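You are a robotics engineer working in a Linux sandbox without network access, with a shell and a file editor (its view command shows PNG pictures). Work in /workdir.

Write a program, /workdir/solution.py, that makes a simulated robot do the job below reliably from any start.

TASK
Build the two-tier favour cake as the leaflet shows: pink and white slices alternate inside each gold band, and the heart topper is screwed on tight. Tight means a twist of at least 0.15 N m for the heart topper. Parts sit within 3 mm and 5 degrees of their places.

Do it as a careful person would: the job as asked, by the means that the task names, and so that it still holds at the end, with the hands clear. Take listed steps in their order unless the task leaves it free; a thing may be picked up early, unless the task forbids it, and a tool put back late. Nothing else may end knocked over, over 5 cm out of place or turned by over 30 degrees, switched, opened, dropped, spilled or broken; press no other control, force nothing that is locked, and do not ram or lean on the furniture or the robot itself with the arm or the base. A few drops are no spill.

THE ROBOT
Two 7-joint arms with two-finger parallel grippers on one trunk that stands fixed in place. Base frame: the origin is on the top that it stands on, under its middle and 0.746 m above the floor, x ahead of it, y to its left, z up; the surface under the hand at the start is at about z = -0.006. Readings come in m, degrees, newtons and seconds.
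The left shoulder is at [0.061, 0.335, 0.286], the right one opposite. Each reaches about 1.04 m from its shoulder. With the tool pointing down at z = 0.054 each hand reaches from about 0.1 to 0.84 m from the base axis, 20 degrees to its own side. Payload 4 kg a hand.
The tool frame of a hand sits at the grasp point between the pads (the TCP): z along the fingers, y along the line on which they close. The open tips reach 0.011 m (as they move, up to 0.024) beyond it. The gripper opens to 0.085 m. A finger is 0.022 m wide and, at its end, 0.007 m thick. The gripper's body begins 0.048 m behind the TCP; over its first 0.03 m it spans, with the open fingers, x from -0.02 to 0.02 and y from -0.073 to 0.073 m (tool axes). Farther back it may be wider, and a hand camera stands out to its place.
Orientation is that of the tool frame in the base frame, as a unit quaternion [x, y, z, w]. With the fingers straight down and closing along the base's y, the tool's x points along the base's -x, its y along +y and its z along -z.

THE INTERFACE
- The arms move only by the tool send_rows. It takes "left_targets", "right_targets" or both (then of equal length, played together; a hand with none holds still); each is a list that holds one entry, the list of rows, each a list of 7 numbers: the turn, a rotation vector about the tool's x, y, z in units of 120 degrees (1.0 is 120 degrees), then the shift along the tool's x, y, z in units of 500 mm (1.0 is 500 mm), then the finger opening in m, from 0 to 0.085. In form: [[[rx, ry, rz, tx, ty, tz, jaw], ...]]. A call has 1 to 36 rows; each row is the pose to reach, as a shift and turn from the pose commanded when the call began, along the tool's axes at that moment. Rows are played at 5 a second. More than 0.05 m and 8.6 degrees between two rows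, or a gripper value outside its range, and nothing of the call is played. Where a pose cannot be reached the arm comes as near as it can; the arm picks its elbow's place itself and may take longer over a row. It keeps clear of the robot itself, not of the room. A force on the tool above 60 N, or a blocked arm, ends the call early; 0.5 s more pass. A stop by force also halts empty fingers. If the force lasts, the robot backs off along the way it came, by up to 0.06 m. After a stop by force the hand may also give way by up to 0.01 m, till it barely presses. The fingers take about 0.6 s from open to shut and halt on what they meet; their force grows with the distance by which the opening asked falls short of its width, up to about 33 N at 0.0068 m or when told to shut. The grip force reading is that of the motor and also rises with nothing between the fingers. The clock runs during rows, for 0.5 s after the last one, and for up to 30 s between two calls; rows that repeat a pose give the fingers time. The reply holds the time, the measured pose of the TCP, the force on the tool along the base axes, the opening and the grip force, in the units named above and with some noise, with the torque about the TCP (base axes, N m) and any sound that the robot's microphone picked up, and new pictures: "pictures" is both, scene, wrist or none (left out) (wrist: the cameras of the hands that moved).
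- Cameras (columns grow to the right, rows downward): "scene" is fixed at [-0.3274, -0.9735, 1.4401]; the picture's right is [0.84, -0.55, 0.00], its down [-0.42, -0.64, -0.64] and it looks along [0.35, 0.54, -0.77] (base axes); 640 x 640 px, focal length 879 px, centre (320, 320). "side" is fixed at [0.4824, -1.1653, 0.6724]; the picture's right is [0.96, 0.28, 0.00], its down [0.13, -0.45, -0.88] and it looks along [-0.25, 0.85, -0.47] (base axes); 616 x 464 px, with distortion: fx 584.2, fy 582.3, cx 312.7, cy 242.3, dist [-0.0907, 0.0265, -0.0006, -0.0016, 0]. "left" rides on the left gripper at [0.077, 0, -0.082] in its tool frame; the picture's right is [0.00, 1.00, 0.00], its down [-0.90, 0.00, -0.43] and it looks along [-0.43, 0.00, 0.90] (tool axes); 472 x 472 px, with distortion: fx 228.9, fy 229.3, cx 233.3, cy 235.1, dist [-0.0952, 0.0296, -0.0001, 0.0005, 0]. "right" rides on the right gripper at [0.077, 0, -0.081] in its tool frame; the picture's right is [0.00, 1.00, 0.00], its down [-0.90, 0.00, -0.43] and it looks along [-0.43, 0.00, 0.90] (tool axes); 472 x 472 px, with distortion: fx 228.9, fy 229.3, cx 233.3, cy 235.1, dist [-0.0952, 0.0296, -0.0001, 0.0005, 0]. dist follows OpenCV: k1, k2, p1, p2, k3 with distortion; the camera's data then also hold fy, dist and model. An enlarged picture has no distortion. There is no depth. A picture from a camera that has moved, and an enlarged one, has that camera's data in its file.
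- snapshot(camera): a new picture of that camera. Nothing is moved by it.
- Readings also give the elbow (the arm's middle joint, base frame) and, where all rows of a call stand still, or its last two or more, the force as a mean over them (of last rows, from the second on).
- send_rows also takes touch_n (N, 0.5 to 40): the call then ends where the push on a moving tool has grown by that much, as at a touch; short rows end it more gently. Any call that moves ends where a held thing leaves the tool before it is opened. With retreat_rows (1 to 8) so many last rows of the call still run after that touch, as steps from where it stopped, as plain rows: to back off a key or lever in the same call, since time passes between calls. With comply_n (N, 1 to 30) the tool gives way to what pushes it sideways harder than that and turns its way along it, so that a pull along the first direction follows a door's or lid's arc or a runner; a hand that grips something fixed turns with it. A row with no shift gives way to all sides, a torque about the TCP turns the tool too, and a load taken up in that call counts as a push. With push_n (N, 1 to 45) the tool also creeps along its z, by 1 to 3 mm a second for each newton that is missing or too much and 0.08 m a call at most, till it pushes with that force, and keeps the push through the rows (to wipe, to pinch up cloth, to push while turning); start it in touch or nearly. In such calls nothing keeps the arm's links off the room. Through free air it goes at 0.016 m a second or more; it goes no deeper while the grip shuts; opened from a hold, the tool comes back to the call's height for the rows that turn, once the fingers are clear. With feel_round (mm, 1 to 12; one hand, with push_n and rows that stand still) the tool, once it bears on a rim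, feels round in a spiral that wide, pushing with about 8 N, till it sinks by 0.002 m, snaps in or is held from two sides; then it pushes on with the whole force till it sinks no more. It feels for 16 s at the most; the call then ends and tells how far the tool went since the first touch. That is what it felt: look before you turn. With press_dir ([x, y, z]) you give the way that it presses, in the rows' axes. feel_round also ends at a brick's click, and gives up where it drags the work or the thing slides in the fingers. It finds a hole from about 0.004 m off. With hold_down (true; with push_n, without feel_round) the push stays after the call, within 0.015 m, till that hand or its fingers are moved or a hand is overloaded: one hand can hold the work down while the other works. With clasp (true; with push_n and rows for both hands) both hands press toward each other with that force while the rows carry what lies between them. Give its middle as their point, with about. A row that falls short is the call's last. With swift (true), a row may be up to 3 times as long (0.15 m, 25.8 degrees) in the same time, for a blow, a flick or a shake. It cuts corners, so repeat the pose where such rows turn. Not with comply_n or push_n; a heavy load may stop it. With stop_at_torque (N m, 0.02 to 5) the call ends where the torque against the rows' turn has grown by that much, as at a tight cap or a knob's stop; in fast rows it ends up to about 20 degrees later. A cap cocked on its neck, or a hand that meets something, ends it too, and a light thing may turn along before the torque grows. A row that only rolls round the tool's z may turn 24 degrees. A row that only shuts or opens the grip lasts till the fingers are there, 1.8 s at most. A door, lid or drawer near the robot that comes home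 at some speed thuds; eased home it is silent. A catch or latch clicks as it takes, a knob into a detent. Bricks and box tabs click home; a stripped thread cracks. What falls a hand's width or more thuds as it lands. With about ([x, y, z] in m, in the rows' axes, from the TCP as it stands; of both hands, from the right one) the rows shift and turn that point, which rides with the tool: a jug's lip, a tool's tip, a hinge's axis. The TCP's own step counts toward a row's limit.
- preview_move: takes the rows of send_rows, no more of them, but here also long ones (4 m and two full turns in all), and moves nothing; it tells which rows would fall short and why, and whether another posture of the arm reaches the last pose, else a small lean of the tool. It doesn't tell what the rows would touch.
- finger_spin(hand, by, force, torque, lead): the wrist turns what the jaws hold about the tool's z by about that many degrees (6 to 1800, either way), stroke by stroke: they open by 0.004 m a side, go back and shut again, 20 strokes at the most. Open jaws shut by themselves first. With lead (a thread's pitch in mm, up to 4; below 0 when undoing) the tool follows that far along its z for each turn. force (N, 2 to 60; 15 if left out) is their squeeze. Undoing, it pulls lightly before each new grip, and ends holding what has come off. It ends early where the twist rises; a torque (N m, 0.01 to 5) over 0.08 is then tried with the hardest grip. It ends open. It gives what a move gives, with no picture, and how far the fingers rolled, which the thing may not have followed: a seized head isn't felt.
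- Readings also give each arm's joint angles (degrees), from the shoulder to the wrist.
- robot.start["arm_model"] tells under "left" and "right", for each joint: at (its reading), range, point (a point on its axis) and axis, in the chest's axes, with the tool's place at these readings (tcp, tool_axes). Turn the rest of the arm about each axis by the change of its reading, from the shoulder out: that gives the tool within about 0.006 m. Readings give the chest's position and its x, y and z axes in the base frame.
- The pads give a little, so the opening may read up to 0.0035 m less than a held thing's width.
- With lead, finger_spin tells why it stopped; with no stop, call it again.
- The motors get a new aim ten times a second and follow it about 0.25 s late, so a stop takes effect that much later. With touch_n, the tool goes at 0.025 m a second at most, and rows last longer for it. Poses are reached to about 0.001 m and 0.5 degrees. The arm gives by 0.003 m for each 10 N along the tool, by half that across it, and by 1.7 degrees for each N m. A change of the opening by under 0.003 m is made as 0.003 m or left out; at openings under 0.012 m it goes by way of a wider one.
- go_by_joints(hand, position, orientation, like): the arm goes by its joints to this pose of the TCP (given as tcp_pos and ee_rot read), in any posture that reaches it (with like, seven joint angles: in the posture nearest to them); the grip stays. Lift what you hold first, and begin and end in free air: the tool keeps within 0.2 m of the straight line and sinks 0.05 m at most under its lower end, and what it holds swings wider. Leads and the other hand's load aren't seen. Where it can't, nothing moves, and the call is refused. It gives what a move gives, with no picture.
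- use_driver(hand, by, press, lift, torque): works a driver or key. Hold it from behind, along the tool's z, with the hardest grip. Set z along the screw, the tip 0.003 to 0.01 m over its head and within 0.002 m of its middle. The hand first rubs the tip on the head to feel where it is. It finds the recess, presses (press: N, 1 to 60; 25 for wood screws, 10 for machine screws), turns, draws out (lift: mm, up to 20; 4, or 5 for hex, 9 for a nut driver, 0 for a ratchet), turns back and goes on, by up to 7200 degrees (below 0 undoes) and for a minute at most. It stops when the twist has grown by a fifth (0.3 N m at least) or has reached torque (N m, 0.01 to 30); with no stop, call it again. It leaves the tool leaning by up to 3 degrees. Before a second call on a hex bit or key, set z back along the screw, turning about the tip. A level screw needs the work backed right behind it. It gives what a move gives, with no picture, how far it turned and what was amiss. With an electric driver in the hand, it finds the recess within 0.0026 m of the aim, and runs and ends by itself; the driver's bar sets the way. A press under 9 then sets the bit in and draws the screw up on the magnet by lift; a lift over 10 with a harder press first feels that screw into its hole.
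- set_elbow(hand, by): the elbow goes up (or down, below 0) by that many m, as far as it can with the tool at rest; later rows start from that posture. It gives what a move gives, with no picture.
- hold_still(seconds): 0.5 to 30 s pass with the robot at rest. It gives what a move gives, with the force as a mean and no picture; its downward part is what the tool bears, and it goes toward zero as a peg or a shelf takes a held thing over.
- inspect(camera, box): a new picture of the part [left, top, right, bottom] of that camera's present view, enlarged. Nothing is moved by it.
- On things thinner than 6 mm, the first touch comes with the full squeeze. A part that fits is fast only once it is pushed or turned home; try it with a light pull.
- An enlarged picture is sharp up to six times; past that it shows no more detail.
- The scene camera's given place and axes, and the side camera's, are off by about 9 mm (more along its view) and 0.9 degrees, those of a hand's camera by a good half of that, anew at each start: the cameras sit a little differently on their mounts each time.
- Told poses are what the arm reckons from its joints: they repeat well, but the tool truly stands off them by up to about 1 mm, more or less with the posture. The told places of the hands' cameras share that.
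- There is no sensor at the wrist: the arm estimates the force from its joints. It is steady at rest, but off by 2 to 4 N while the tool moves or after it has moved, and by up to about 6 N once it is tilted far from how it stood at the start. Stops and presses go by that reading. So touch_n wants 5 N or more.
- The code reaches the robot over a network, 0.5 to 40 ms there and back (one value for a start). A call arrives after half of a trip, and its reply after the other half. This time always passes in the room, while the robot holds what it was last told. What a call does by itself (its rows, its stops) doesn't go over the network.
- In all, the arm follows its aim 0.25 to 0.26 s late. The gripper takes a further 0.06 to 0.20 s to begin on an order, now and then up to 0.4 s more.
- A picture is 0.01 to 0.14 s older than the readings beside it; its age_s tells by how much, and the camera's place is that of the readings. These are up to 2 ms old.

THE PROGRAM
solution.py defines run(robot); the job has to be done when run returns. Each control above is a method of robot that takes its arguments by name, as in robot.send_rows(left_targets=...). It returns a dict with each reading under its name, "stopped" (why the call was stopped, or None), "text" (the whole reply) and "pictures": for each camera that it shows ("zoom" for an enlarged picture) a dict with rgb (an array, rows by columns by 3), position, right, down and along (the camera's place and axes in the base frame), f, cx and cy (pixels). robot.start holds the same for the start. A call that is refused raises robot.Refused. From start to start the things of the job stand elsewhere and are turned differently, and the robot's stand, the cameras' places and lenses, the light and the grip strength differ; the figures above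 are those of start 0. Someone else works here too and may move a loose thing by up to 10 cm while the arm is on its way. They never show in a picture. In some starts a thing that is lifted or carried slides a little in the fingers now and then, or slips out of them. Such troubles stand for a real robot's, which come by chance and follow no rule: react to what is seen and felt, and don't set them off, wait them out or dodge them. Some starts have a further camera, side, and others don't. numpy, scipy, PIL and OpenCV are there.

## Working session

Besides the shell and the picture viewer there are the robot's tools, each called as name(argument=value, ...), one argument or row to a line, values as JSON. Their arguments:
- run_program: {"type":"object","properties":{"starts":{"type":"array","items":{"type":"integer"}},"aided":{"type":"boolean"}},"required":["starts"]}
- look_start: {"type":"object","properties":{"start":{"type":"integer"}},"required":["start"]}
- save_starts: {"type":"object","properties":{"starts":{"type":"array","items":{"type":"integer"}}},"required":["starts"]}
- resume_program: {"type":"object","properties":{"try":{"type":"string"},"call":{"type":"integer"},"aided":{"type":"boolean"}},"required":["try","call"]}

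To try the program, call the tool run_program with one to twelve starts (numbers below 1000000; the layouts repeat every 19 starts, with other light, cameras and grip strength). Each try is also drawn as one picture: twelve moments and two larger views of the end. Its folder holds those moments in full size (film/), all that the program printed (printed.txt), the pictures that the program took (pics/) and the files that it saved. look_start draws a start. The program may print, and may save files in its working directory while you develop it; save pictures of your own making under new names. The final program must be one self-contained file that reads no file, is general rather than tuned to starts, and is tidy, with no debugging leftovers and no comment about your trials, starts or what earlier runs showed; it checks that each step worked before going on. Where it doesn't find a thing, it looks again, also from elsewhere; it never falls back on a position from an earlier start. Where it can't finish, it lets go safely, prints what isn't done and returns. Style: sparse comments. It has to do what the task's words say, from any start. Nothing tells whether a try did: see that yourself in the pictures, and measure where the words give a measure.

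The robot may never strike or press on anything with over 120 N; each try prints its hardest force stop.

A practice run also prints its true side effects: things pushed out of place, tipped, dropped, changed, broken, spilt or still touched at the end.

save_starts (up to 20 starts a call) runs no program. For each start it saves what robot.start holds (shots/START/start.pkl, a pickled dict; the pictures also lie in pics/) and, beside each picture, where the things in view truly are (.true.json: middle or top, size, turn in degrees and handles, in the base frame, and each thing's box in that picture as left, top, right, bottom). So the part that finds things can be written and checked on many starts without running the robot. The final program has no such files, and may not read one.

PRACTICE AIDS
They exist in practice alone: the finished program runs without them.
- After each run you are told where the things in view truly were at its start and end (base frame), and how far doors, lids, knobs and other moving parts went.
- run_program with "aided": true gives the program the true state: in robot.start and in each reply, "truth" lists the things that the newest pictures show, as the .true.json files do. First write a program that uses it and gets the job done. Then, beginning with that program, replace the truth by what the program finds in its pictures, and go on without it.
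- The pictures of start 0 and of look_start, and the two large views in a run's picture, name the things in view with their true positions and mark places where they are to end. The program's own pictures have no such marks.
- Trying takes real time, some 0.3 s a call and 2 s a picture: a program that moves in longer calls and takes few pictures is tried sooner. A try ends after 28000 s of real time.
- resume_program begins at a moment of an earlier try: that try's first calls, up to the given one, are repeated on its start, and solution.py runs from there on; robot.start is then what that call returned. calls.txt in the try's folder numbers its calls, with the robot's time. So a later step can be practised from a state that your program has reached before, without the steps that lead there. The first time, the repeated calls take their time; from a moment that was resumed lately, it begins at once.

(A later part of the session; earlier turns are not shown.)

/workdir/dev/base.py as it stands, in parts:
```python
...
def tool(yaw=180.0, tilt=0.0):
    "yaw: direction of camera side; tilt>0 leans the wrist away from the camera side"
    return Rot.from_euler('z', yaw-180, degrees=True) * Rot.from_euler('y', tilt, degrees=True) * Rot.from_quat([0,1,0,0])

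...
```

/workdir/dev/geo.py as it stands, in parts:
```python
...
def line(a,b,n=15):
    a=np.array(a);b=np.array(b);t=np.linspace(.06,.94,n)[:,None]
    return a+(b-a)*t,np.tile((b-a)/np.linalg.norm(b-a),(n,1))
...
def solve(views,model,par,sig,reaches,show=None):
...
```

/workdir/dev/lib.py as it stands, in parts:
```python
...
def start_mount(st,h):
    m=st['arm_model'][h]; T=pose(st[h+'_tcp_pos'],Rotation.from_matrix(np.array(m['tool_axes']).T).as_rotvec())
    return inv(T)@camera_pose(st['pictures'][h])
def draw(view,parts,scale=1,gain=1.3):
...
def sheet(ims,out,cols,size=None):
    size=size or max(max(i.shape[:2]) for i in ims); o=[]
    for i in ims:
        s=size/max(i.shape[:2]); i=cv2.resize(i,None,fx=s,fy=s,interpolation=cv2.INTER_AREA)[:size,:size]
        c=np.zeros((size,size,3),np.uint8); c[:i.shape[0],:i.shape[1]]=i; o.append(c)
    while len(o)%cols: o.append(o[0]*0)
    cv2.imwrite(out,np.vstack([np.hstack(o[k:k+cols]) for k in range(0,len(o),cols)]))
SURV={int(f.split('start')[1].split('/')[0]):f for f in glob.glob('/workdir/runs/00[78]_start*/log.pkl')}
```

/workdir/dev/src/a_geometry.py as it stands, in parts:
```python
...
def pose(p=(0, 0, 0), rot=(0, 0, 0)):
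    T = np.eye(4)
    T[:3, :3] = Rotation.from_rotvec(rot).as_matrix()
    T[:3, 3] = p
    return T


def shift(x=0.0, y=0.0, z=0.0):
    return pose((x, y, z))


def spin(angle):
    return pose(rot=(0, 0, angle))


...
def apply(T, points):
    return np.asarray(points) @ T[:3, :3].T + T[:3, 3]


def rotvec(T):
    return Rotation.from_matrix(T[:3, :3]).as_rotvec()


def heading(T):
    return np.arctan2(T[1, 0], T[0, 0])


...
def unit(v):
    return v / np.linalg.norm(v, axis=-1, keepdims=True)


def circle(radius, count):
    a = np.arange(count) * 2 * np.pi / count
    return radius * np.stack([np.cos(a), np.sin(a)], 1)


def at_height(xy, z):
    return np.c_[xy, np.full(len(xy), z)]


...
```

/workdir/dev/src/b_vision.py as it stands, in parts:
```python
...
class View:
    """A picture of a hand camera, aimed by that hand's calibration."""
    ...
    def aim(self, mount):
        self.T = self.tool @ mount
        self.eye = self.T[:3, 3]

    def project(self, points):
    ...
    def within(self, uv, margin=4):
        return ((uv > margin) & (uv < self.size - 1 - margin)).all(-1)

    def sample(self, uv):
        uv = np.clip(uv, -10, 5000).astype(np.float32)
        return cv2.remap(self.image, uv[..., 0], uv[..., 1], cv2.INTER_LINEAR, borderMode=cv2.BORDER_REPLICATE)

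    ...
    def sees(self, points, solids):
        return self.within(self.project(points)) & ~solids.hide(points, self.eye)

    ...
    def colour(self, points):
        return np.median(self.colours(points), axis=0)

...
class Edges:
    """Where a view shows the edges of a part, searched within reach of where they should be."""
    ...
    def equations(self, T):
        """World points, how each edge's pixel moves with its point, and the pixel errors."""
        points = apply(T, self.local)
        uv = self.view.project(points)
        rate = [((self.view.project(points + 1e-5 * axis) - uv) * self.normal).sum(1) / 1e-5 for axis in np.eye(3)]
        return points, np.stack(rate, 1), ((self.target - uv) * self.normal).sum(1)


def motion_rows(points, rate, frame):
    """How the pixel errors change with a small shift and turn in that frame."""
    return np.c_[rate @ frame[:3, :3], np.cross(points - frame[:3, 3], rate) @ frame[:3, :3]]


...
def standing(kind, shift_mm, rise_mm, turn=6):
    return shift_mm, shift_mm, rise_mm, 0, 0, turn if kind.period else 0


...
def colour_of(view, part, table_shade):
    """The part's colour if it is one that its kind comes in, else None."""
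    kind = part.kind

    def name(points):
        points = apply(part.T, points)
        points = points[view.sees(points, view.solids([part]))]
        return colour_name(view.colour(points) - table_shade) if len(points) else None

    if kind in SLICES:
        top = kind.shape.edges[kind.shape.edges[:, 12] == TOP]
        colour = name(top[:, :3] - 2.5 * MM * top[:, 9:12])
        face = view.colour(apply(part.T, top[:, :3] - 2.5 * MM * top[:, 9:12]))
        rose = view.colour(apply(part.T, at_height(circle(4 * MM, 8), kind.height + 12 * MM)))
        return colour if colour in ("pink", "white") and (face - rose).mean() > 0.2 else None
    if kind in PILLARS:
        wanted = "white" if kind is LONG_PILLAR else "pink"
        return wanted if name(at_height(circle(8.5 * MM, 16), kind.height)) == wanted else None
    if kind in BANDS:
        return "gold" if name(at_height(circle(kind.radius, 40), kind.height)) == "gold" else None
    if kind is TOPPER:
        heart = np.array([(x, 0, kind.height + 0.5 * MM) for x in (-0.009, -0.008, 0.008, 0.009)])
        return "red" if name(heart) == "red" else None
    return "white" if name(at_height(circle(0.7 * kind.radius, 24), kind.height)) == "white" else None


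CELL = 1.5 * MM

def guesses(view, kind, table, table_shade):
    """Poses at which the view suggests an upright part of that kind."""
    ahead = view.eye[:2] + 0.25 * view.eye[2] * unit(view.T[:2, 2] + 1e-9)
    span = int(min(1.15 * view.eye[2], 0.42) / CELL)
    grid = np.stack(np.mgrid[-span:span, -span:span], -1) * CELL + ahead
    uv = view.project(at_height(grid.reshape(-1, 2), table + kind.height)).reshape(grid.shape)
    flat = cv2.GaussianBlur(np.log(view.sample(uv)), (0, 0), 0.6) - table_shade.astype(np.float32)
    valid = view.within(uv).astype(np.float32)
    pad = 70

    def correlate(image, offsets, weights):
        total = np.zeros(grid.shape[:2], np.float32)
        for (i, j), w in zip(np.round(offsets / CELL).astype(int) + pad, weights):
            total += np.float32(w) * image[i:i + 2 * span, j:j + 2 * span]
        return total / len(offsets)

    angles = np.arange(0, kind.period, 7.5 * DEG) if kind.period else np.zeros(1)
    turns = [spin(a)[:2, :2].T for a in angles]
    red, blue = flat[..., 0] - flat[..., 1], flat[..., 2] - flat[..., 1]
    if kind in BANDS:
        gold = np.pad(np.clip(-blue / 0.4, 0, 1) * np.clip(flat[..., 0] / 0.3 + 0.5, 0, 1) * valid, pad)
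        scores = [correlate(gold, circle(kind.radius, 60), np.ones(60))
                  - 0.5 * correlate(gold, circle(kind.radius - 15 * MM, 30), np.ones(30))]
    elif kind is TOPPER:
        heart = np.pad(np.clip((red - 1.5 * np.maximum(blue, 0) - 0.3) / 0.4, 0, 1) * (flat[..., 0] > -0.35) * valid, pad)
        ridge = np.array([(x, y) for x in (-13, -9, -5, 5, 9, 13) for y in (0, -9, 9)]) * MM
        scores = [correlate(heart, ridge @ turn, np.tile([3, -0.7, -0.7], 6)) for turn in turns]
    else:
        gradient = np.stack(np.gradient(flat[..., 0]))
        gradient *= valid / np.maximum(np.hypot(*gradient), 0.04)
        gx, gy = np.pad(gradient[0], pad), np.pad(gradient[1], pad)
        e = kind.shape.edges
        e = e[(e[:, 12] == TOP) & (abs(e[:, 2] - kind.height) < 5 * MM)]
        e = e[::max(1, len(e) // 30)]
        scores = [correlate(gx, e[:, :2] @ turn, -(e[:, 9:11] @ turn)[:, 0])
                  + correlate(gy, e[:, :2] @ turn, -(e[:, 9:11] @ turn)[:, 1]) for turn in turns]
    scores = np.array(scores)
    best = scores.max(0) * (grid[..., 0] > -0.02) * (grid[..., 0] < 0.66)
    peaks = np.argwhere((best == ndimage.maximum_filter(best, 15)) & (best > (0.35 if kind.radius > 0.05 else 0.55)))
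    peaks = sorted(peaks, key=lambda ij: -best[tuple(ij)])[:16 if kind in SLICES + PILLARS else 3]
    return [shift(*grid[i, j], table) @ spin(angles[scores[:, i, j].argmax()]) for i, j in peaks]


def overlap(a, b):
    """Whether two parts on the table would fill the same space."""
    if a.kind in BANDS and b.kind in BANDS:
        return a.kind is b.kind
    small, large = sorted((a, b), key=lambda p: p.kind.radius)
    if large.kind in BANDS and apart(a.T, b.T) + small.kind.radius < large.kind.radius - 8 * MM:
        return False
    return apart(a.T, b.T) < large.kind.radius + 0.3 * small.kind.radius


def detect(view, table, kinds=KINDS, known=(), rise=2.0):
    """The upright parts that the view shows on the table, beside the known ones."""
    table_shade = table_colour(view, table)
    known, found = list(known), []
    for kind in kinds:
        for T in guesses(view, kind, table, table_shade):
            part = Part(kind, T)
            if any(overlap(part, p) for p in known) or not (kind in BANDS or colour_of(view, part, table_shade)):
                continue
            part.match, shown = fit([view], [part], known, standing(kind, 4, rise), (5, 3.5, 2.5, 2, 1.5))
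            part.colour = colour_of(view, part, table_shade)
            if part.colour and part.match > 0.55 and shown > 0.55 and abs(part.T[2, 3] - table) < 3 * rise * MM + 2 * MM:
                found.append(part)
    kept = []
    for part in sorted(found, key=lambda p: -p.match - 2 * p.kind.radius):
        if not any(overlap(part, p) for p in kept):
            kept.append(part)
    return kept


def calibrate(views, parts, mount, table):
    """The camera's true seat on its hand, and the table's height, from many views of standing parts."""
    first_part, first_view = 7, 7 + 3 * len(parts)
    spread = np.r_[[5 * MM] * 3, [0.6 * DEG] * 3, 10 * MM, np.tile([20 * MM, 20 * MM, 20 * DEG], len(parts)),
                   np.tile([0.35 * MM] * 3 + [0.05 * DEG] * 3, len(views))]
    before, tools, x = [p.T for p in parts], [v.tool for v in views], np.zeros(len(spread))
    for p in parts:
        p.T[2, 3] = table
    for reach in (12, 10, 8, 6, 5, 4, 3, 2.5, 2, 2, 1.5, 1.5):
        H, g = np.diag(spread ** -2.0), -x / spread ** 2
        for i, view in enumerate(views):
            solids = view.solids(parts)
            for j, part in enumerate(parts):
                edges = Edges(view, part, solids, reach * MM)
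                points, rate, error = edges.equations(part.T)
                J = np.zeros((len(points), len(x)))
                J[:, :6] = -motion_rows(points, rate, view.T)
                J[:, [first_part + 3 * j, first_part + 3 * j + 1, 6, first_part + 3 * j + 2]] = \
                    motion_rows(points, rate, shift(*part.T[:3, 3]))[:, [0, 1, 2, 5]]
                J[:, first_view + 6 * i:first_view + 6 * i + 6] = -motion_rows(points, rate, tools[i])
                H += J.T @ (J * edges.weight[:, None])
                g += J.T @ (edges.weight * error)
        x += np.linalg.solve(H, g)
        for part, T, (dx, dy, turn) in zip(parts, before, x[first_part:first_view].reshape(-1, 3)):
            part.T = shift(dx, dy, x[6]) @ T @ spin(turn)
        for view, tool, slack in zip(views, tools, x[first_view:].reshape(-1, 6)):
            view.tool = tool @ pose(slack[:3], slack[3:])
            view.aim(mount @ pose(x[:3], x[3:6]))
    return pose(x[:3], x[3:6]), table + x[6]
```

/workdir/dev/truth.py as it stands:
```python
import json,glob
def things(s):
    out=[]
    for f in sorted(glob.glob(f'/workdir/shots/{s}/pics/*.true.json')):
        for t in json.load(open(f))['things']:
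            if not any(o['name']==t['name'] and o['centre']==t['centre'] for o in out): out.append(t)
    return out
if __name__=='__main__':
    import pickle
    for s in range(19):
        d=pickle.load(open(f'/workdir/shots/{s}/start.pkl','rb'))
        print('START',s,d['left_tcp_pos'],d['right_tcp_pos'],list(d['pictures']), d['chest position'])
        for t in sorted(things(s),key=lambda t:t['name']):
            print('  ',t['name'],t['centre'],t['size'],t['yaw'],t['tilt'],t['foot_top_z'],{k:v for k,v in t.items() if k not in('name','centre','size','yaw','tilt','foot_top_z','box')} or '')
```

View /workdir/dev/v.png

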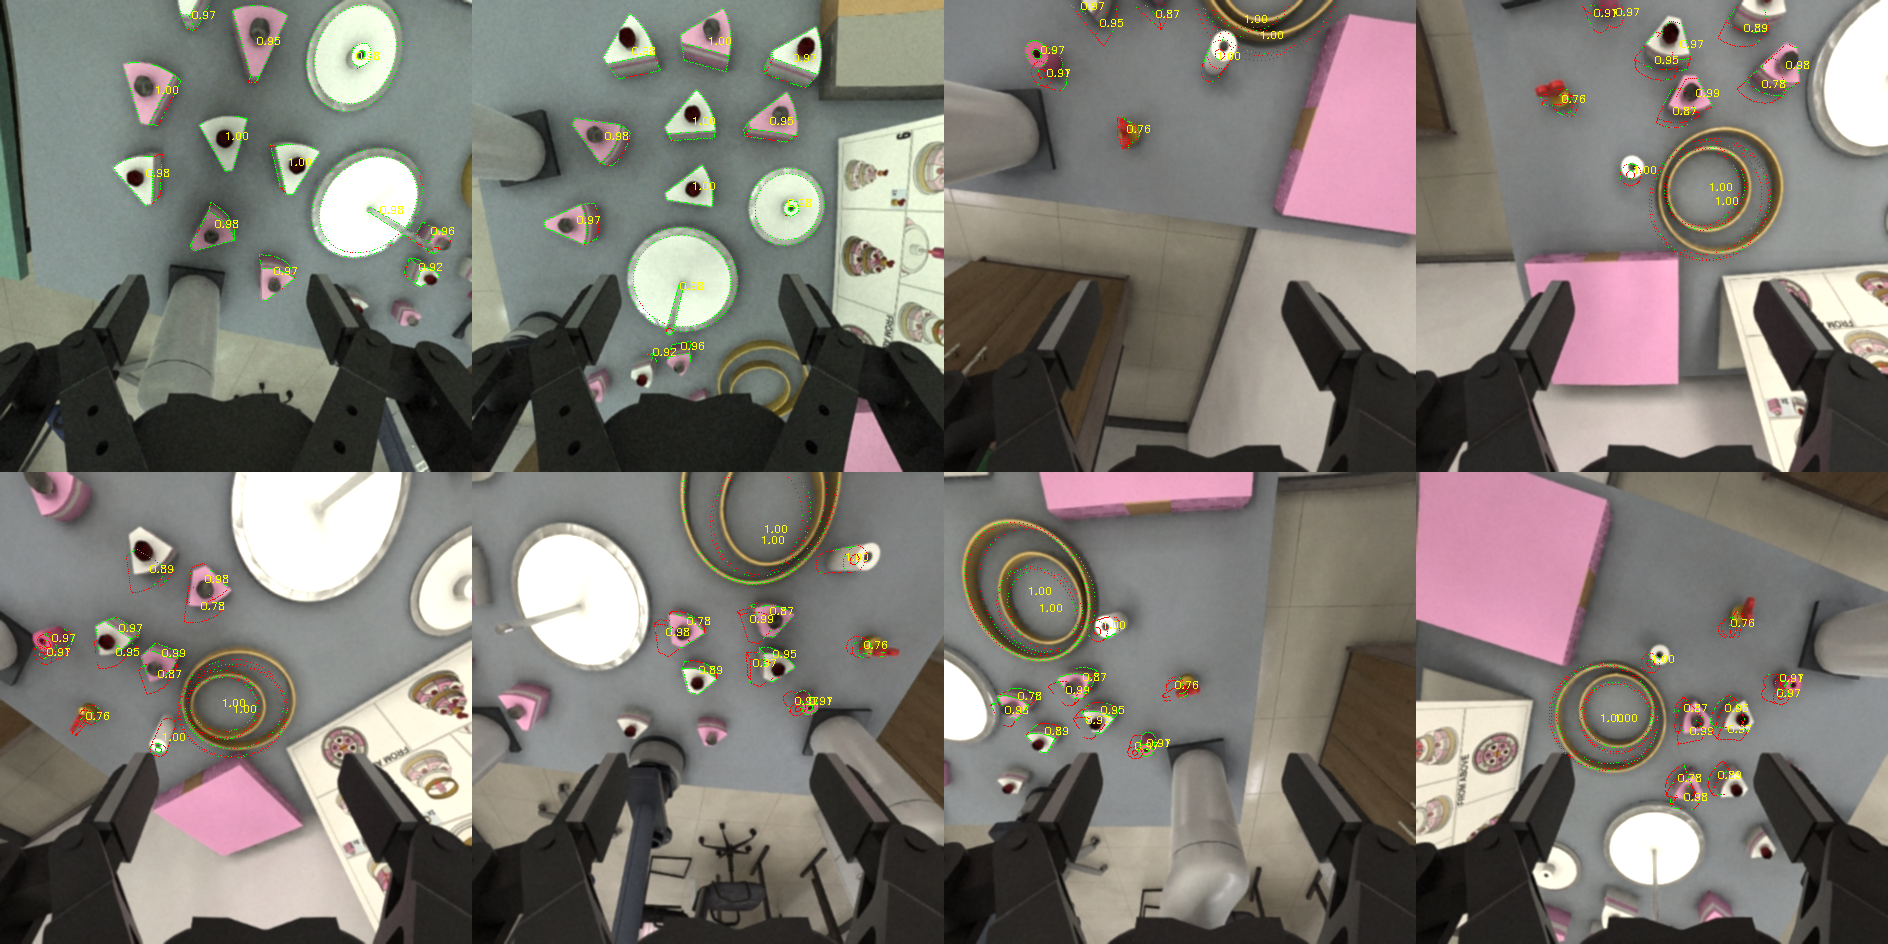

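```bash
cd /workdir/dev && cat >> src/b_vision.py <<'E'


def agreed_parts(views, table):
    """What several views show alike, once the camera's unknown offset across the tool is taken out."""
    seen = [(v.tool[:2, :2], p) for v in views for p in detect(v, table, rise=6)]
    if not seen:
        return [], np.zeros(3)
    turns, xy = np.array([t for t, _ in seen]), np.array([p.T[:2, 3] for _, p in seen])
    alike = np.array([[str(p) == str(q) for _, q in seen] for _, p in seen])

    def closeness(offset):
        moved = xy + turns @ offset
        return alike * np.exp(-((moved - moved[:, None]) ** 2).sum(2) / (9 * MM) ** 2)

    offset = max(np.mgrid[-24:25, -24:25].reshape(2, -1).T * MM, key=lambda o: closeness(o).sum())
    near, parts = closeness(offset), []
    for i in np.argsort(-near.sum(1)):
        part = seen[i][1]
        part.T[:2, 3] = near[i] @ (xy + turns @ offset) / near[i].sum()
        if near[i].sum() > 1.3 and not any(overlap(part, p) for p in parts):
            parts.append(part)
    return parts, np.r_[offset, 0]
E
python - <<'E'
s=open('/workdir/dev/src/b_vision.py').read()
a=s.index('def calibrate'); b=s.index('def agreed_parts')
cal=s[a:b]; ag=s[b:]
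s=s[:a]+ag+'\n\n'+'''def calibrate(views, mount, table):
    """The camera's true seat on its hand, the table's height and the parts on it, adjusted together."""
    parts, offset = agreed_parts(views, table)
    first_part, first_view = 7, 7 + 3 * len(parts)
    spread = np.r_[[6 * MM] * 3, [0.6 * DEG] * 3, 10 * MM, np.tile([20 * MM, 20 * MM, 20 * DEG], len(parts)),
                   np.tile([0.35 * MM] * 3 + [0.05 * DEG] * 3, len(views))]
    x = np.r_[offset @ mount[:3, :3], 0, 0, 0, table, np.zeros(len(spread) - 7)]
    mean = np.r_[np.zeros(6), x[6:]]
    before, tools = [shift(*p.T[:2, 3]) @ spin(heading(p.T)) for p in parts], [v.tool for v in views]
    for reach in (10, 10, 8, 8, 6, 5, 4, 3, 2.5, 2, 2, 1.5, 1.5, 1.5):
        for part, T, (dx, dy, turn) in zip(parts, before, x[first_part:first_view].reshape(-1, 3)):
            part.T = shift(dx, dy, x[6]) @ T @ spin(turn)
        H, g, hits = np.diag(spread ** -2.0), (mean - x) / spread ** 2, []
        for i, (view, slack) in enumerate(zip(views, x[first_view:].reshape(-1, 6))):
            view.tool = tools[i] @ pose(slack[:3], slack[3:])
            view.aim(mount @ pose(x[:3], x[3:6]))
            solids = view.solids(parts)
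            for j, part in enumerate(parts):
                edges = Edges(view, part, solids, reach * MM)
                points, rate, error = edges.equations(part.T)
                J, k, n = np.zeros((len(points), len(x))), first_part + 3 * j, first_view + 6 * i
                J[:, :6] = -motion_rows(points, rate, view.T)
                J[:, [k, k + 1, 6, k + 2]] = motion_rows(points, rate, shift(*part.T[:3, 3]))[:, [0, 1, 2, 5]]
                J[:, n:n + 6] = -motion_rows(points, rate, view.tool)
                H += J.T @ (J * edges.weight[:, None])
                g += J.T @ (edges.weight * error)
                hits += list(edges.hit[edges.sort == TOP])
        x += np.linalg.solve(H, g)
    return pose(x[:3], x[3:6]), x[6], parts, sum(hits) / max(len(hits), 500)
'''
open('/workdir/dev/src/b_vision.py','w').write(s)
E
cat > t4.py <<'E'
from lib import *
np.set_printoptions(precision=1,suppress=True,linewidth=200)
from collections import Counter
for s in map(int,sys.argv[1:]):
    L=[e for e in pickle.load(open(SURV[s],'rb')) if e['tag']=='wide']; st=pickle.load(open(f'/workdir/shots/{s}/start.pkl','rb')); TT=things(s)
    tz=np.mean([t['centre'][2]-t['size'][2]/2 for t in TT]); ims=[]; ALL=[]; sv={}
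    for h in('left','right'):
        m=start_mount(st,h); V=[View(e['pic'],m,np.eye(4),0.085) for e in L if e['hand']==h]; t0=time.time()
        eye,tab,P,q=calibrate(V,m,-.006); t2=time.time(); n=len(P); sv[h]=(m,eye,tab)
        for v in V:
            N=detect(v,tab,known=P,rise=0.7); P+=N
        err=[]
        for p in P:
            c=apply(p.T,[(-7.25*MM if p.kind is LARGE_SLICE else -2.55*MM if p.kind is SMALL_SLICE else 0),0,0])
            d=min([c[:2]-t['centre'][:2] for t in TT],key=np.linalg.norm)
            if np.linalg.norm(d)<.01: err.append(d*1e3)
        print(s,h,n,'q %.2f'%q,'eye',eye[:3,3]*1e3,rotvec(eye)*1e3,'tab',round((tab-tz)*1e3,1),'err',np.mean(err,0),np.std(err,0),[f'{p.kind.name[:1]}{p.kind.name.split()[1][:2]}{p.colour[0]} {p.match:.2f}' for p in P[n:]])
        ims+=[draw(v,P) for v in V]
        ALL+=[p for p in P if not any(overlap(p,q) for q in ALL)]
    c=Counter(map(str,ALL)); want={'white cake board':1,'white tier plate':1,'gold large band':1,'gold small band':1,'white large slice':4,'pink large slice':4,'white small slice':3,'pink small slice':3,'white long pillar':1,'pink short pillar':1,'red heart topper':1}
    print('    diff',{k:c[k]-v for k,v in want.items() if c[k]!=v})
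    pickle.dump((sv,[(p.kind.name,p.T,p.colour) for p in ALL]),open(f'cal{s}.pkl','wb'))
    sheet(ims,f'v{s}.png',4)
E
export OMP_NUM_THREADS=1 OPENBLAS_NUM_THREADS=1; (python t4.py 0 2 3 4 5 6 > a.txt & python t4.py 1 7 9 12 13 17 > b.txt; wait; cat a.txt b.txt)
```

```text
0 left 10 q 0.98 eye [-0.3  1.1  5. ] [ 7.1  0.9 11. ] tab -0.2 err [-0.5  0.9] [0.3 0.4] ['lslw 0.61', 'spip 0.55', 'sslw 0.95', 'sslw 0.88', 'sslw 0.86', 'sslp 0.84']
0 right 14 q 0.97 eye [-2.5 -0.2 -4.6] [-0.8  1.2  7.3] tab -0.7 err [0.1 0.6] [0.4 0.6] ['sslw 0.60', 'lslp 0.90', 'lslw 0.85']
    diff {'white large slice': 1, 'white small slice': 1, 'pink short pillar': 1}
2 left 10 q 0.97 eye [-1.2 -1.5  2.5] [-0.4 -8.6 -1.9] tab 0.5 err [-0.6  0.1] [0.3 0.5] ['lpiw 0.60', 'lbag 1.00', 'sbag 1.00', 'sslw 0.93', 'sslp 0.92', 'sslw 0.91', 'sslw 0.90', 'sslp 0.84']
2 right 11 q 0.99 eye [-4.6  2.9 -2.2] [ 3.9 -9.9 -5.2] tab 0.4 err [-0.6  0.6] [0.4 0.6] ['tplw 0.98', 'lslw 0.96', 'lslp 0.93', 'sslw 0.89']
    diff {'white long pillar': 1}
3 left 13 q 0.98 eye [ 2.4  2.  -3.3] [-1.   3.4  5. ] tab -0.7 err [ 0.2 -0.1] [0.9 0.6] ['lpiw 0.64', 'lbag 1.00', 'sslp 0.99', 'spip 0.99', 'sslw 0.94', 'sslp 0.88', 'sslw 0.61', 'lpiw 0.55']
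3 right 10 q 0.98 eye [-5.8  1.9 12.1] [-12.2  -6.8  -2.9] tab 1.2 err [0.8 0.4] [0.2 0.5] ['sslw 0.95', 'lslp 0.88', 'sslw 0.84']
    diff {'white long pillar': 2}
4 left 9 q 0.98 eye [-8.7 -0.4 -7.7] [-6.6  4.2  2.8] tab -0.6 err [0.9 0.1] [0.4 0.6] ['cbow 0.93', 'sslw 0.95', 'lpiw 0.61']
4 right 16 q 0.91 eye [-2.2  2.3  1.3] [-0.4 -5.   0.2] tab -0.1 err [-0.1  0.5] [0.3 0.3] ['lslp 0.97', 'lslw 0.96', 'lslw 0.93']
    diff {'white long pillar': 1}
5 left 10 q 0.98 eye [-1.1 -0.2  0.5] [-4.3  3.3 -0.3] tab 0.2 err [-0.2  0.5] [0.4 0.4] ['sslw 0.84', 'sslw 0.78', 'sslw 0.78']
5 right 14 q 0.93 eye [ 3.7  5.6 -1.6] [-8.   6.3 -5.3] tab -1.0 err [-0.3  0.4] [0.4 0.4] ['lslp 0.96', 'lslp 0.97', 'lslp 0.95', 'lslw 0.91', 'lslw 0.91']
    diff {'white large slice': 1, 'pink large slice': -1, 'white small slice': 2, 'pink small slice': -2}
6 left 11 q 0.95 eye [-0.1  0.1  8. ] [ 6.9  5.6 -2.3] tab 0.0 err [-0.2 -0.1] [1.  1.1] ['spip 0.62', 'sbag 1.00', 'sslp 0.95', 'sslw 0.88', 'sslw 0.87', 'sslw 0.87', 'htor 0.59']
6 right 9 q 0.92 eye [ 2.1  2.6 -6.6] [0.7 1.1 3. ] tab -0.6 err [0.2 0.5] [0.6 0.6] ['sbag 0.64', 'lbag 0.93', 'lslp 0.93', 'sslw 0.89']
    diff {'pink short pillar': 1}
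1 left 9 q 0.96 eye [ 2.   2.7 -0.7] [ 8.3 -1.4  1.2] tab 1.0 err [-0.7 -0.1] [0.2 0.4] ['lslp 0.89', 'sslp 0.86', 'sslw 0.84', 'sslw 0.84']
1 right 14 q 0.96 eye [1.8 5.6 1.2] [-2.2 -5.2  3.4] tab -0.6 err [-0.7  0.9] [0.4 0.5] ['lslw 0.96', 'lslw 0.94']
    diff {'white large slice': 2, 'pink large slice': -2, 'white small slice': 2, 'pink small slice': -2}
7 left 13 q 0.98 eye [-3.2 -0.5 -6.1] [ 7.9  7.7 -0.8] tab -0.4 err [-0.2 -0.8] [0.5 0.4] ['lbag 1.00', 'sslw 1.00', 'sslp 0.97', 'sslw 0.92', 'sslp 0.87']
7 right 11 q 0.98 eye [1.1 1.5 7.2] [ 1.9 -4.7 -2.6] tab 1.7 err [-0.3 -0.6] [0.5 0.3] ['sslp 0.94', 'htor 0.57', 'spip 0.57']
    diff {'pink short pillar': 1}
9 left 11 q 0.99 eye [-2.2  4.1 -0.8] [-0.5 -4.2 -5.8] tab -0.4 err [-0.3 -0.3] [0.4 0.6] ['lpiw 0.69', 'lbag 1.00', 'sbag 1.00', 'sslw 0.91', 'sslw 0.96', 'sslw 0.81']
9 right 12 q 0.86 eye [-2.3  4.5  2.5] [ 4.1 -5.8 -3.5] tab 0.5 err [ 0.3 -0.4] [0.5 0.6] ['sslp 0.64', 'lslp 0.91', 'htor 0.60']
    diff {'pink small slice': 1, 'white long pillar': 1}
12 left 6 q 0.99 eye [ -2.4   1.4 -14. ] [-11.9   9.2   5.2] tab 0.4 err [-0.5  0.2] [0.3 0.5] ['cbow 0.97', 'tplw 0.99', 'lslw 0.58', 'lslp 0.96', 'lslw 0.94', 'sslw 0.91', 'sslp 0.88']
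12 right 15 q 0.95 eye [ 4.3  2.2 -0.6] [-8.8  0.4  9.7] tab -0.7 err [-0.6  0.3] [0.4 0.4] ['lslw 0.90', 'lslp 0.89']
    diff {'white large slice': 1}
13 left 11 q 0.98 eye [ 4.9  1.1 -3.7] [2.4 3.  3.7] tab 0.7 err [-0.1 -0.1] [0.2 0.4] ['spip 0.71', 'lpiw 0.59', 'lbag 1.00', 'sbag 1.00', 'sslw 0.86', 'sslw 0.85', 'sslp 0.84', 'lpiw 0.59']
13 right 13 q 0.83 eye [-1.3  7.8  0.8] [7.2 3.1 2. ] tab 0.7 err [-0.1 -0.1] [0.3 0.8] ['lslp 0.93', 'lslw 0.90', 'lslp 0.83', 'lslw 0.79']
    diff {'white long pillar': 2, 'pink short pillar': 1}
17 left 15 q 0.97 eye [-3.3 -3.3 -6. ] [-14.7   1.   -4.9] tab -0.9 err [-0.4 -0.4] [0.5 0.4] ['lpiw 0.59', 'spip 0.95', 'sslw 0.90', 'sslp 0.89']
17 right 8 q 0.98 eye [ 6.  -2.2  3.2] [ 0.2 -0.1  1.7] tab 0.8 err [ 0.  -0.1] [0.4 0.5] ['htor 0.58', 'tplw 0.97', 'lbag 1.00', 'cbow 0.93', 'sslw 0.92']
    diff {'white long pillar': 1}
```

```bash
cd /workdir/dev && python -c "
import cv2,numpy as np
a=cv2.imread('v13.png');b=cv2.imread('v9.png');c=cv2.imread('v6.png');d=cv2.imread('v4.png');cv2.imwrite('v.png',np.vstack([a[944:],b[944:],np.hstack([c[944:,:944],d[:472,472:1416]])]))"
```

```text
(no output)
```

View /workdir/dev/v.png

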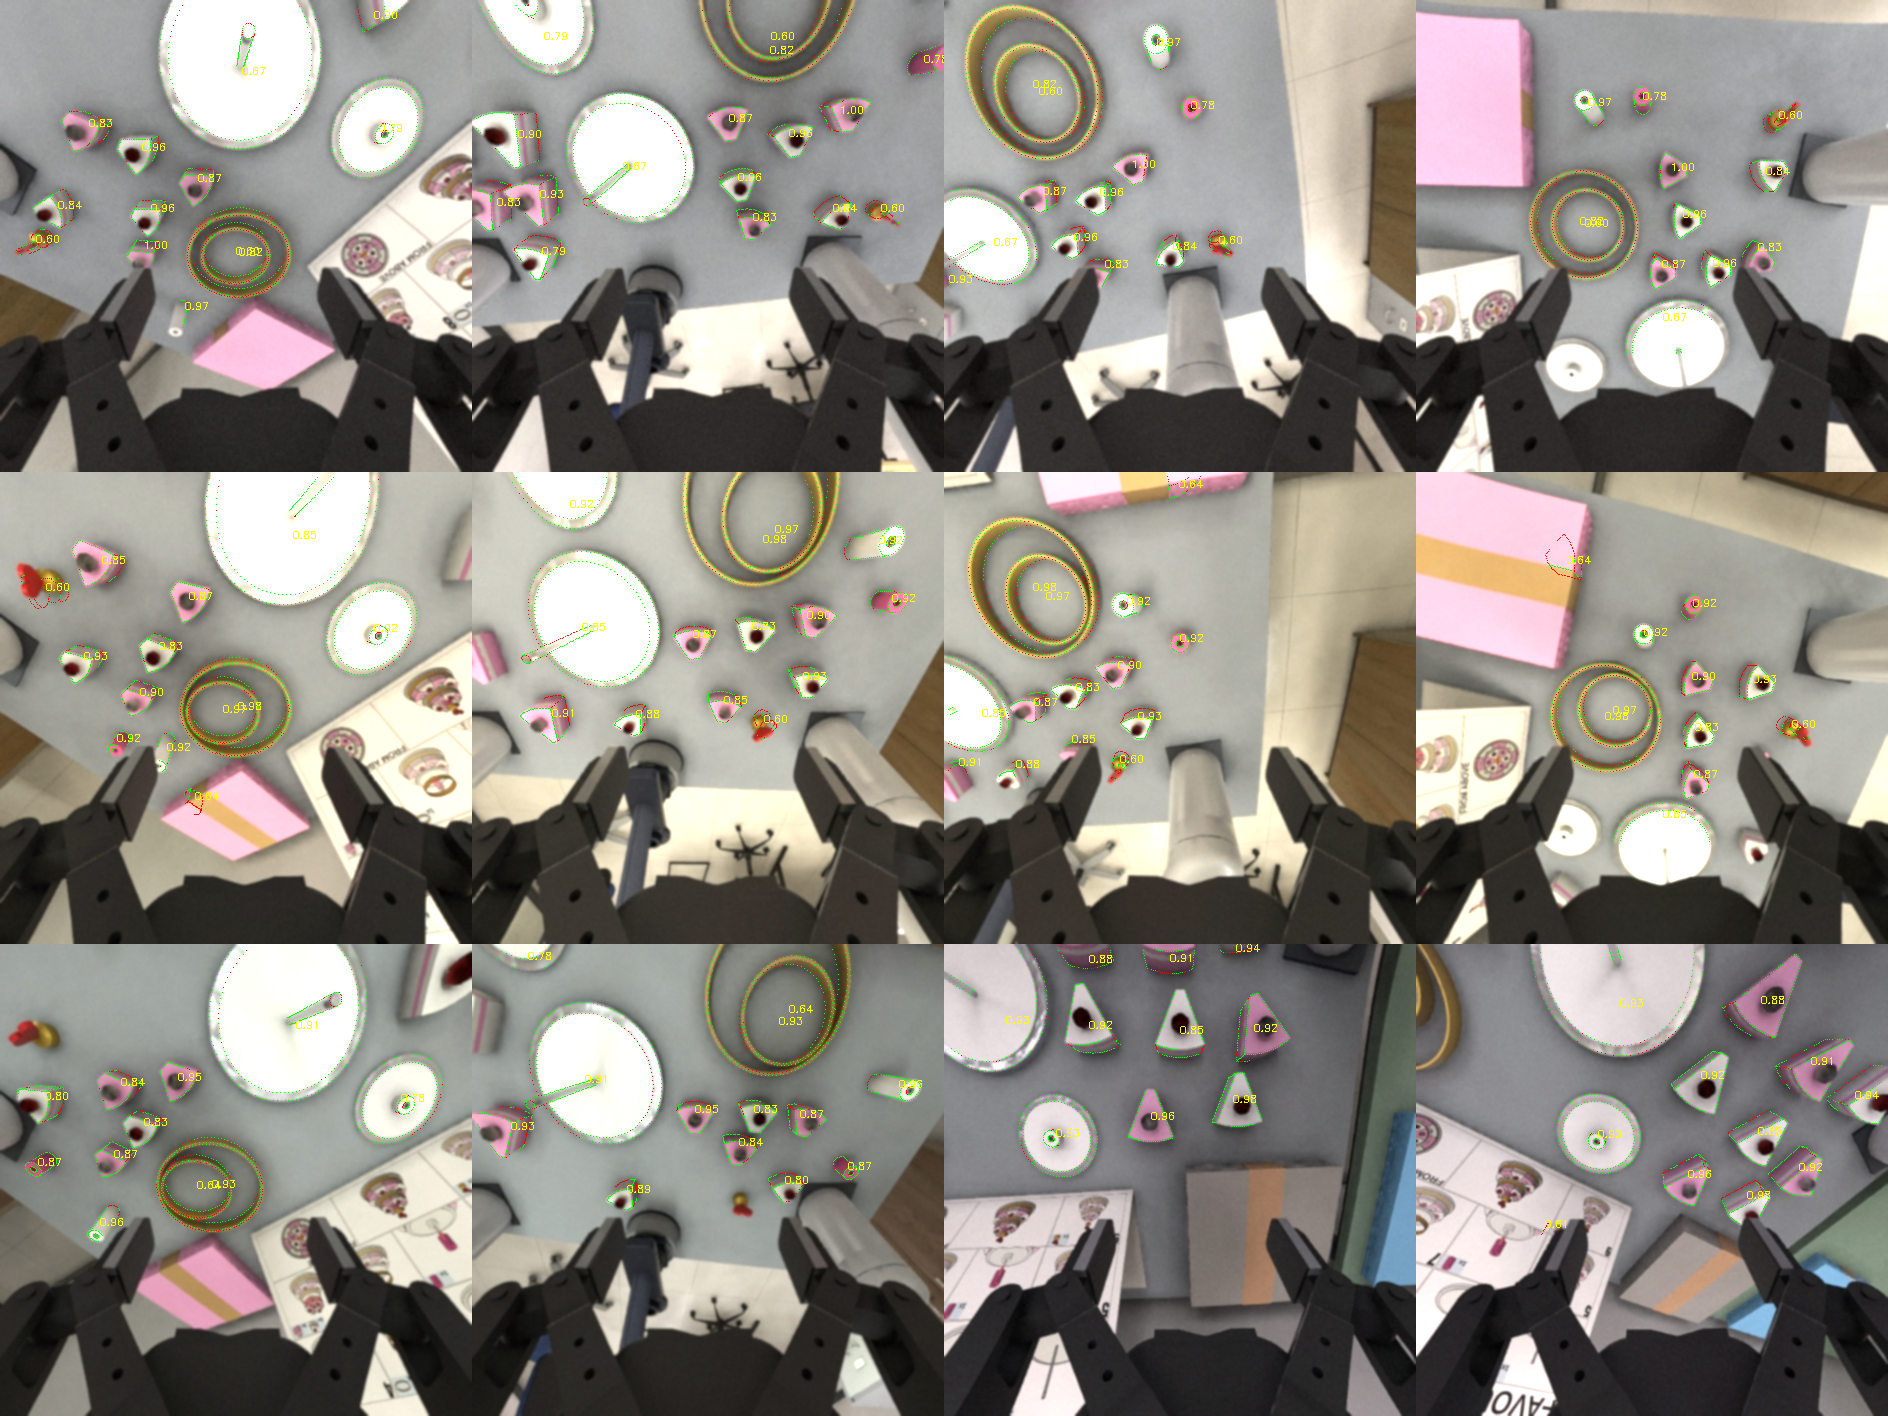

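```bash
cd /workdir/dev && python - <<'E'
s=open('src/b_vision.py').read()
a=s.index('    if kind in SLICES:\n        top ='); b=s.index('    if kind in PILLARS:\n        wanted')
s=s[:a]+'''    if kind in SLICES:
        top = kind.shape.edges[kind.shape.edges[:, 12] == TOP]
        face = view.colour(apply(part.T, top[:, :3] - 2.5 * MM * top[:, 9:12])) - table_shade
        rose = view.colour(apply(part.T, at_height(circle(4 * MM, 8), kind.height + 12 * MM))) - table_shade
        if (face - rose).mean() < 0.2 or face[0] < 0:
            return None
        return "white" if rose[0] - rose[1] > face[0] - face[1] + 0.1 else "pink"
'''+s[b:]
a=s.index('    if kind is TOPPER:\n        heart = np.array'); b=s.index('    return "white" if name(at_height(circle(0.7')
s=s[:a]+'''    if kind is TOPPER:
        return "red" if name(np.array([(x, 0, 42 * MM) for x in (-9 * MM, -5 * MM, 5 * MM, 9 * MM)])) == "red" else None
'''+s[b:]
a=s.index('def guesses'); b=s.index('def overlap')
s=s[:a]+'''def guesses(view, kind, table, table_shade):
    """Poses at which the view suggests an upright part of that kind."""
    ahead = view.eye[:2] + 0.25 * view.eye[2] * unit(view.T[:2, 2] + 1e-9)
    span, pad = int(min(1.15 * view.eye[2], 0.42) / CELL), 70
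    grid = np.stack(np.mgrid[-span:span, -span:span], -1) * CELL + ahead

    def level(height):
        """The view laid flat at that height, as red, green and blue against the table's, and where it holds."""
        uv = view.project(at_height(grid.reshape(-1, 2), table + height)).reshape(grid.shape)
        flat = cv2.GaussianBlur(np.log(view.sample(uv)), (0, 0), 0.6) - table_shade.astype(np.float32)
        return *flat.transpose(2, 0, 1), view.within(uv).astype(np.float32)

    def gold(height):
        red, green, blue, valid = level(height)
        return np.pad(np.clip((green - blue) / 0.4, 0, 1) * np.clip(red / 0.3 + 1, 0, 1) * valid, pad)

    def correlate(image, offsets, weights=1.0):
        total = np.zeros(grid.shape[:2], np.float32)
        for (i, j), w in zip(np.round(offsets / CELL).astype(int) + pad, np.broadcast_to(weights, len(offsets))):
            total += np.float32(w) * image[i:i + 2 * span, j:j + 2 * span]
        return total / len(offsets)

    angles = np.arange(0, kind.period, 7.5 * DEG) if kind in SLICES else np.zeros(1)
    if kind in BANDS:
        rim = gold(kind.height)
        scores = [correlate(rim, circle(kind.radius, 60)) - 0.5 * correlate(rim, circle(kind.radius - 15 * MM, 30))]
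    elif kind is TOPPER:
        red, green, blue, valid = level(39 * MM)
        heart = np.pad(np.clip((red - np.maximum(green, blue) - 0.3) / 0.5, 0, 1) * (red > -0.8) * valid, pad)
        scores = [0.6 * correlate(heart, circle(2 * MM, 6)) + 0.6 * correlate(gold(14 * MM), circle(9 * MM, 12)) - 0.1]
    else:
        red, _, _, valid = level(kind.height)
        gradient = np.stack(np.gradient(red))
        gradient *= valid / np.maximum(np.hypot(*gradient), 0.04)
        gx, gy = np.pad(gradient[0], pad), np.pad(gradient[1], pad)
        e = kind.shape.edges
        e = e[(e[:, 12] == TOP) & (abs(e[:, 2] - kind.height) < 5 * MM)]
        e = e[::max(1, len(e) // 30)]
        scores = [correlate(gx, e[:, :2] @ turn, -(e[:, 9:11] @ turn)[:, 0])
                  + correlate(gy, e[:, :2] @ turn, -(e[:, 9:11] @ turn)[:, 1])
                  for turn in (spin(a)[:2, :2].T for a in angles)]
    scores = np.array(scores)
    best = scores.max(0) * (grid[..., 0] > -0.02) * (grid[..., 0] < 0.66)
    peaks = np.argwhere((best == ndimage.maximum_filter(best, 15)) & (best > (0.3 if kind.radius > 0.05 else 0.55)))
    peaks = sorted(peaks, key=lambda ij: -best[tuple(ij)])[:16 if kind in SLICES + PILLARS else 3]
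    return [shift(*grid[i, j], table) @ spin(angles[scores[:, i, j].argmax()] + extra)
            for i, j in peaks for extra in np.arange(8 if kind is TOPPER else 1) * np.pi / 8]


'''+s[b:]
s=s.replace("def detect(view, table, kinds=KINDS, known=(), rise=2.0):","def detect(view, table, kinds=KINDS, known=(), rise=0.7, least=0.75):")
s=s.replace("part.match > 0.55 and shown","part.match > least and shown")
s=s.replace("detect(v, table, rise=6)","detect(v, table, rise=6, least=0.55)")
s=s.replace('''standing(kind, 4, rise), (5, 3.5, 2.5, 2, 1.5))''','''standing(kind, 4, rise, 15), (5, 4, 3, 2.5, 2, 1.5))''')
open('src/b_vision.py','w').write(s)
E
export OMP_NUM_THREADS=1 OPENBLAS_NUM_THREADS=1; (python t4.py 0 2 3 4 5 6 > a.txt & python t4.py 1 7 9 12 13 17 > b.txt; wait; cat a.txt b.txt | sed 's/eye.*tab/tab/')
```

```text
0 left 10 q 0.98 tab -0.2 err [-0.5  0.9] [0.3 0.4] ['sslw 0.93', 'sslw 0.88', 'sslw 0.88', 'sslp 0.83']
0 right 13 q 0.97 tab -0.7 err [0.1 0.6] [0.4 0.6] ['lslp 0.90', 'lslw 0.85']
    diff {'red heart topper': -1}
2 left 10 q 0.97 tab 0.5 err [-0.6  0.1] [0.4 0.5] ['lbag 1.00', 'sbag 1.00', 'sslw 0.95', 'sslw 0.91', 'sslw 0.90', 'sslp 0.90', 'sslp 0.87']
2 right 10 q 0.99 tab 0.5 err [-0.6  0.6] [0.4 0.6] ['tplw 0.98', 'lslw 0.96', 'lslp 0.93', 'sslw 0.89']
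    diff {'red heart topper': -1}
3 left 13 q 0.98 tab -0.7 err [ 0.2 -0.1] [0.9 0.6] ['lbag 1.00', 'spip 1.00', 'sslw 0.99', 'sslp 0.99', 'sslw 0.96', 'sslp 0.90']
3 right 9 q 0.98 tab 1.2 err [0.8 0.4] [0.2 0.5] ['sslp 0.95', 'lslp 0.88', 'sslw 0.82']
    diff {'red heart topper': -1}
4 left 9 q 0.98 tab -0.6 err [0.9 0.1] [0.4 0.6] ['cbow 0.93', 'sslw 0.95']
4 right 15 q 0.92 tab 0.1 err [-0.1  0.5] [0.3 0.3] ['lslp 0.96', 'lslw 0.96', 'lslw 0.95']
    diff {'red heart topper': -1}
5 left 10 q 0.98 tab 0.2 err [-0.2  0.5] [0.4 0.4] ['sslp 0.88', 'sslw 0.84', 'sslp 0.78']
5 right 13 q 0.95 tab -1.0 err [-0.3  0.4] [0.4 0.4] ['lslp 0.96', 'lslp 0.98', 'lslp 0.96', 'lslw 0.91', 'lslw 0.91']
    diff {'red heart topper': -1}
6 left 11 q 0.95 tab 0.0 err [-0.2 -0.1] [1.  1.1] ['sbag 1.00', 'sslp 0.93', 'sslw 0.87', 'sslw 0.87', 'sslw 0.86']
6 right 11 q 0.87 tab -0.6 err [0.5 0.8] [1.2 0.6] ['lbag 0.96', 'lslp 0.93']
    diff {'red heart topper': -1}
1 left 11 q 0.95 tab 1.1 err [-0.7 -0.1] [0.2 0.3] ['sslw 0.89', 'sslp 0.85']
1 right 13 q 0.96 tab -0.6 err [-0.7  0.9] [0.4 0.5] ['lslp 0.97', 'lslp 0.94']
    diff {'red heart topper': -1}
7 left 13 q 0.98 tab -0.4 err [-0.2 -0.8] [0.6 0.4] ['lbag 1.00', 'sslw 1.00', 'sslp 0.97', 'sslw 0.93', 'sslp 0.87']
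7 right 11 q 0.98 tab 1.7 err [-0.3 -0.6] [0.5 0.3] ['sslp 0.94']
    diff {'red heart topper': -1}
9 left 11 q 0.99 tab -0.4 err [-0.2 -0.3] [0.4 0.5] ['lbag 1.00', 'sbag 1.00', 'sslw 0.96', 'sslw 0.93', 'sslw 0.88']
9 right 12 q 0.86 tab 0.5 err [ 0.4 -0.4] [0.5 0.6] ['lslp 0.91']
    diff {'red heart topper': -1}
12 left 6 q 0.99 tab 0.5 err [-0.5  0.2] [0.3 0.4] ['cbow 0.97', 'tplw 0.99', 'lslp 0.96', 'lslw 0.94', 'sslw 0.91', 'sslp 0.86']
12 right 14 q 0.96 tab -0.7 err [-0.6  0.3] [0.3 0.4] ['lslw 0.91', 'lslp 0.88']
    diff {'red heart topper': -1}
13 left 11 q 0.98 tab 0.7 err [-0.1 -0.1] [0.2 0.4] ['lbag 1.00', 'sbag 1.00', 'sslp 0.86', 'sslw 0.86', 'sslw 0.85']
13 right 11 q 0.88 tab 0.3 err [-0.1 -0.1] [0.3 0.7] ['lslp 0.92', 'lslw 0.90', 'lslw 0.82', 'lslp 0.81', 'lbag 0.77']
    diff {'red heart topper': -1}
17 left 15 q 0.97 tab -0.9 err [-0.4 -0.4] [0.5 0.4] ['spip 0.95', 'sslw 0.90', 'sslp 0.89']
17 right 9 q 0.97 tab 0.9 err [ 0.  -0.2] [0.4 0.5] ['tplw 0.97', 'cbow 0.92', 'sslw 0.91']
    diff {'red heart topper': -1}
```

```bash
cd /workdir/dev && sed -i 's/points = points\[view.sees(points, view.solids(\[part\]))\]/points = points[view.sees(points, view.solids([]))]/' src/b_vision.py && cat > t5.py <<'E'
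from lib import *
ims=[]
for s in sorted(SURV):
    L=[e for e in pickle.load(open(SURV[s],'rb')) if e['tag']=='wide']; sv,_=pickle.load(open(f'cal{s}.pkl','rb')); m,eye,tab=sv['right']
    out=[]
    for e in L[6:]:
        v=View(e['pic'],m,eye,.085); P=detect(v,tab,[TOPPER],least=0.4)
        out.append(' '.join(f'{p.T[0,3]*1e3:.0f},{p.T[1,3]*1e3:.0f},{np.degrees(heading(p.T))%180:.0f}:{p.match:.2f}' for p in P))
    print(s,out)
E
python t5.py
```

```text
0 ['285,-428,101:0.95', '284,-428,98:0.84', '285,-427,99:0.93', '98,239,60:0.47', '284,-428,99:0.93', '284,-428,100:0.80']
1 ['181,-314,80:0.98', '181,-315,21:0.69', '180,-315,80:0.94', '181,-315,80:0.93', '180,-314,80:0.95', '180,-315,80:0.89']
2 ['255,-336,58:1.00', '255,-337,59:0.96', '255,-336,60:0.88', '255,-337,59:0.88', '259,-336,43:0.56', '255,-336,59:0.95']
3 ['230,-337,95:0.75', '234,-333,26:0.52', '229,-337,94:0.81 205,-188,26:0.43', '230,-337,94:0.94', '234,-337,111:0.59 89,33,153:0.50', '229,-336,93:0.65']
4 ['203,-472,87:0.86', '205,-466,87:0.47', '', '', '203,-472,87:0.81', '203,-471,48:0.68']
5 ['168,-422,78:0.92', '168,-421,44:0.64 328,83,41:0.41', '169,-421,72:0.65', '168,-422,76:0.80', '172,-424,94:0.52', '168,-422,76:0.95']
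6 ['', '', '82,-167,76:0.86', '82,-167,76:0.67', '', '83,-168,171:0.61']
7 ['', '', '', '108,-220,77:0.95', '108,-219,79:0.85', '111,-217,159:0.51']
9 ['', '', '98,-188,108:0.55', '96,-190,21:0.67', '96,-191,126:0.81', '99,-189,138:0.52']
12 ['378,-465,134:0.68', '378,-466,131:0.92', '', '239,-318,134:0.50 91,154,39:0.41', '378,-466,131:0.78', '377,-465,132:0.73']
13 ['166,-391,63:0.81', '166,-390,64:0.78', '167,-389,66:0.62', '167,-389,65:1.00', '167,-389,62:0.69', '166,-390,63:0.76']
17 ['151,-290,91:0.93', '151,-290,19:0.68', '151,-290,90:0.95 89,-169,31:0.51', '150,-290,90:0.87', '150,-290,91:0.80', '151,-290,90:0.96']
```

```bash
cd /workdir/dev && cat > t6.py <<'E'
from lib import *
ims=[]
for s in (0,1,2,3,4,5,6,7,9,12,13,17):
    L=[e for e in pickle.load(open(SURV[s],'rb')) if e['tag']=='wide']; sv,PP=pickle.load(open(f'cal{s}.pkl','rb'))
    X,Y=np.meshgrid(np.arange(0.75,-0.05,-.0025),np.arange(0.7,-0.7,-.0025),indexing='ij'); acc=np.zeros(X.shape+(3,)); W=np.zeros(X.shape)+1e-9
    for e in L:
        m,eye,tab=sv[e['hand']]; v=View(e['pic'],m,eye,.085); P=at_height(np.c_[X.ravel(),Y.ravel()],tab); ok=v.sees(P,v.solids([])).reshape(X.shape)&(((P-v.eye)@v.T[:3,2]).reshape(X.shape)>.05)
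        w=ok/np.linalg.norm(P-v.eye,axis=1).reshape(X.shape)**40
        acc+=v.sample(v.project(P).reshape(X.shape+(2,)))*w[...,None]; W+=w
    im=np.clip(acc/W[...,None]-12,0,255).astype(np.uint8)[...,::-1].copy()
    for x in(.5,.55,.6): cv2.line(im,(0,int((.75-x)/.0025)),(559,int((.75-x)/.0025)),(0,255,0),1)
    cv2.putText(im,str(s),(5,20),0,.7,(0,255,255),2); ims.append(im)
cv2.imwrite('v.png',np.vstack([np.hstack(ims[k:k+3]) for k in range(0,12,3)]))
E
python t6.py
```

```text
(no output)
```

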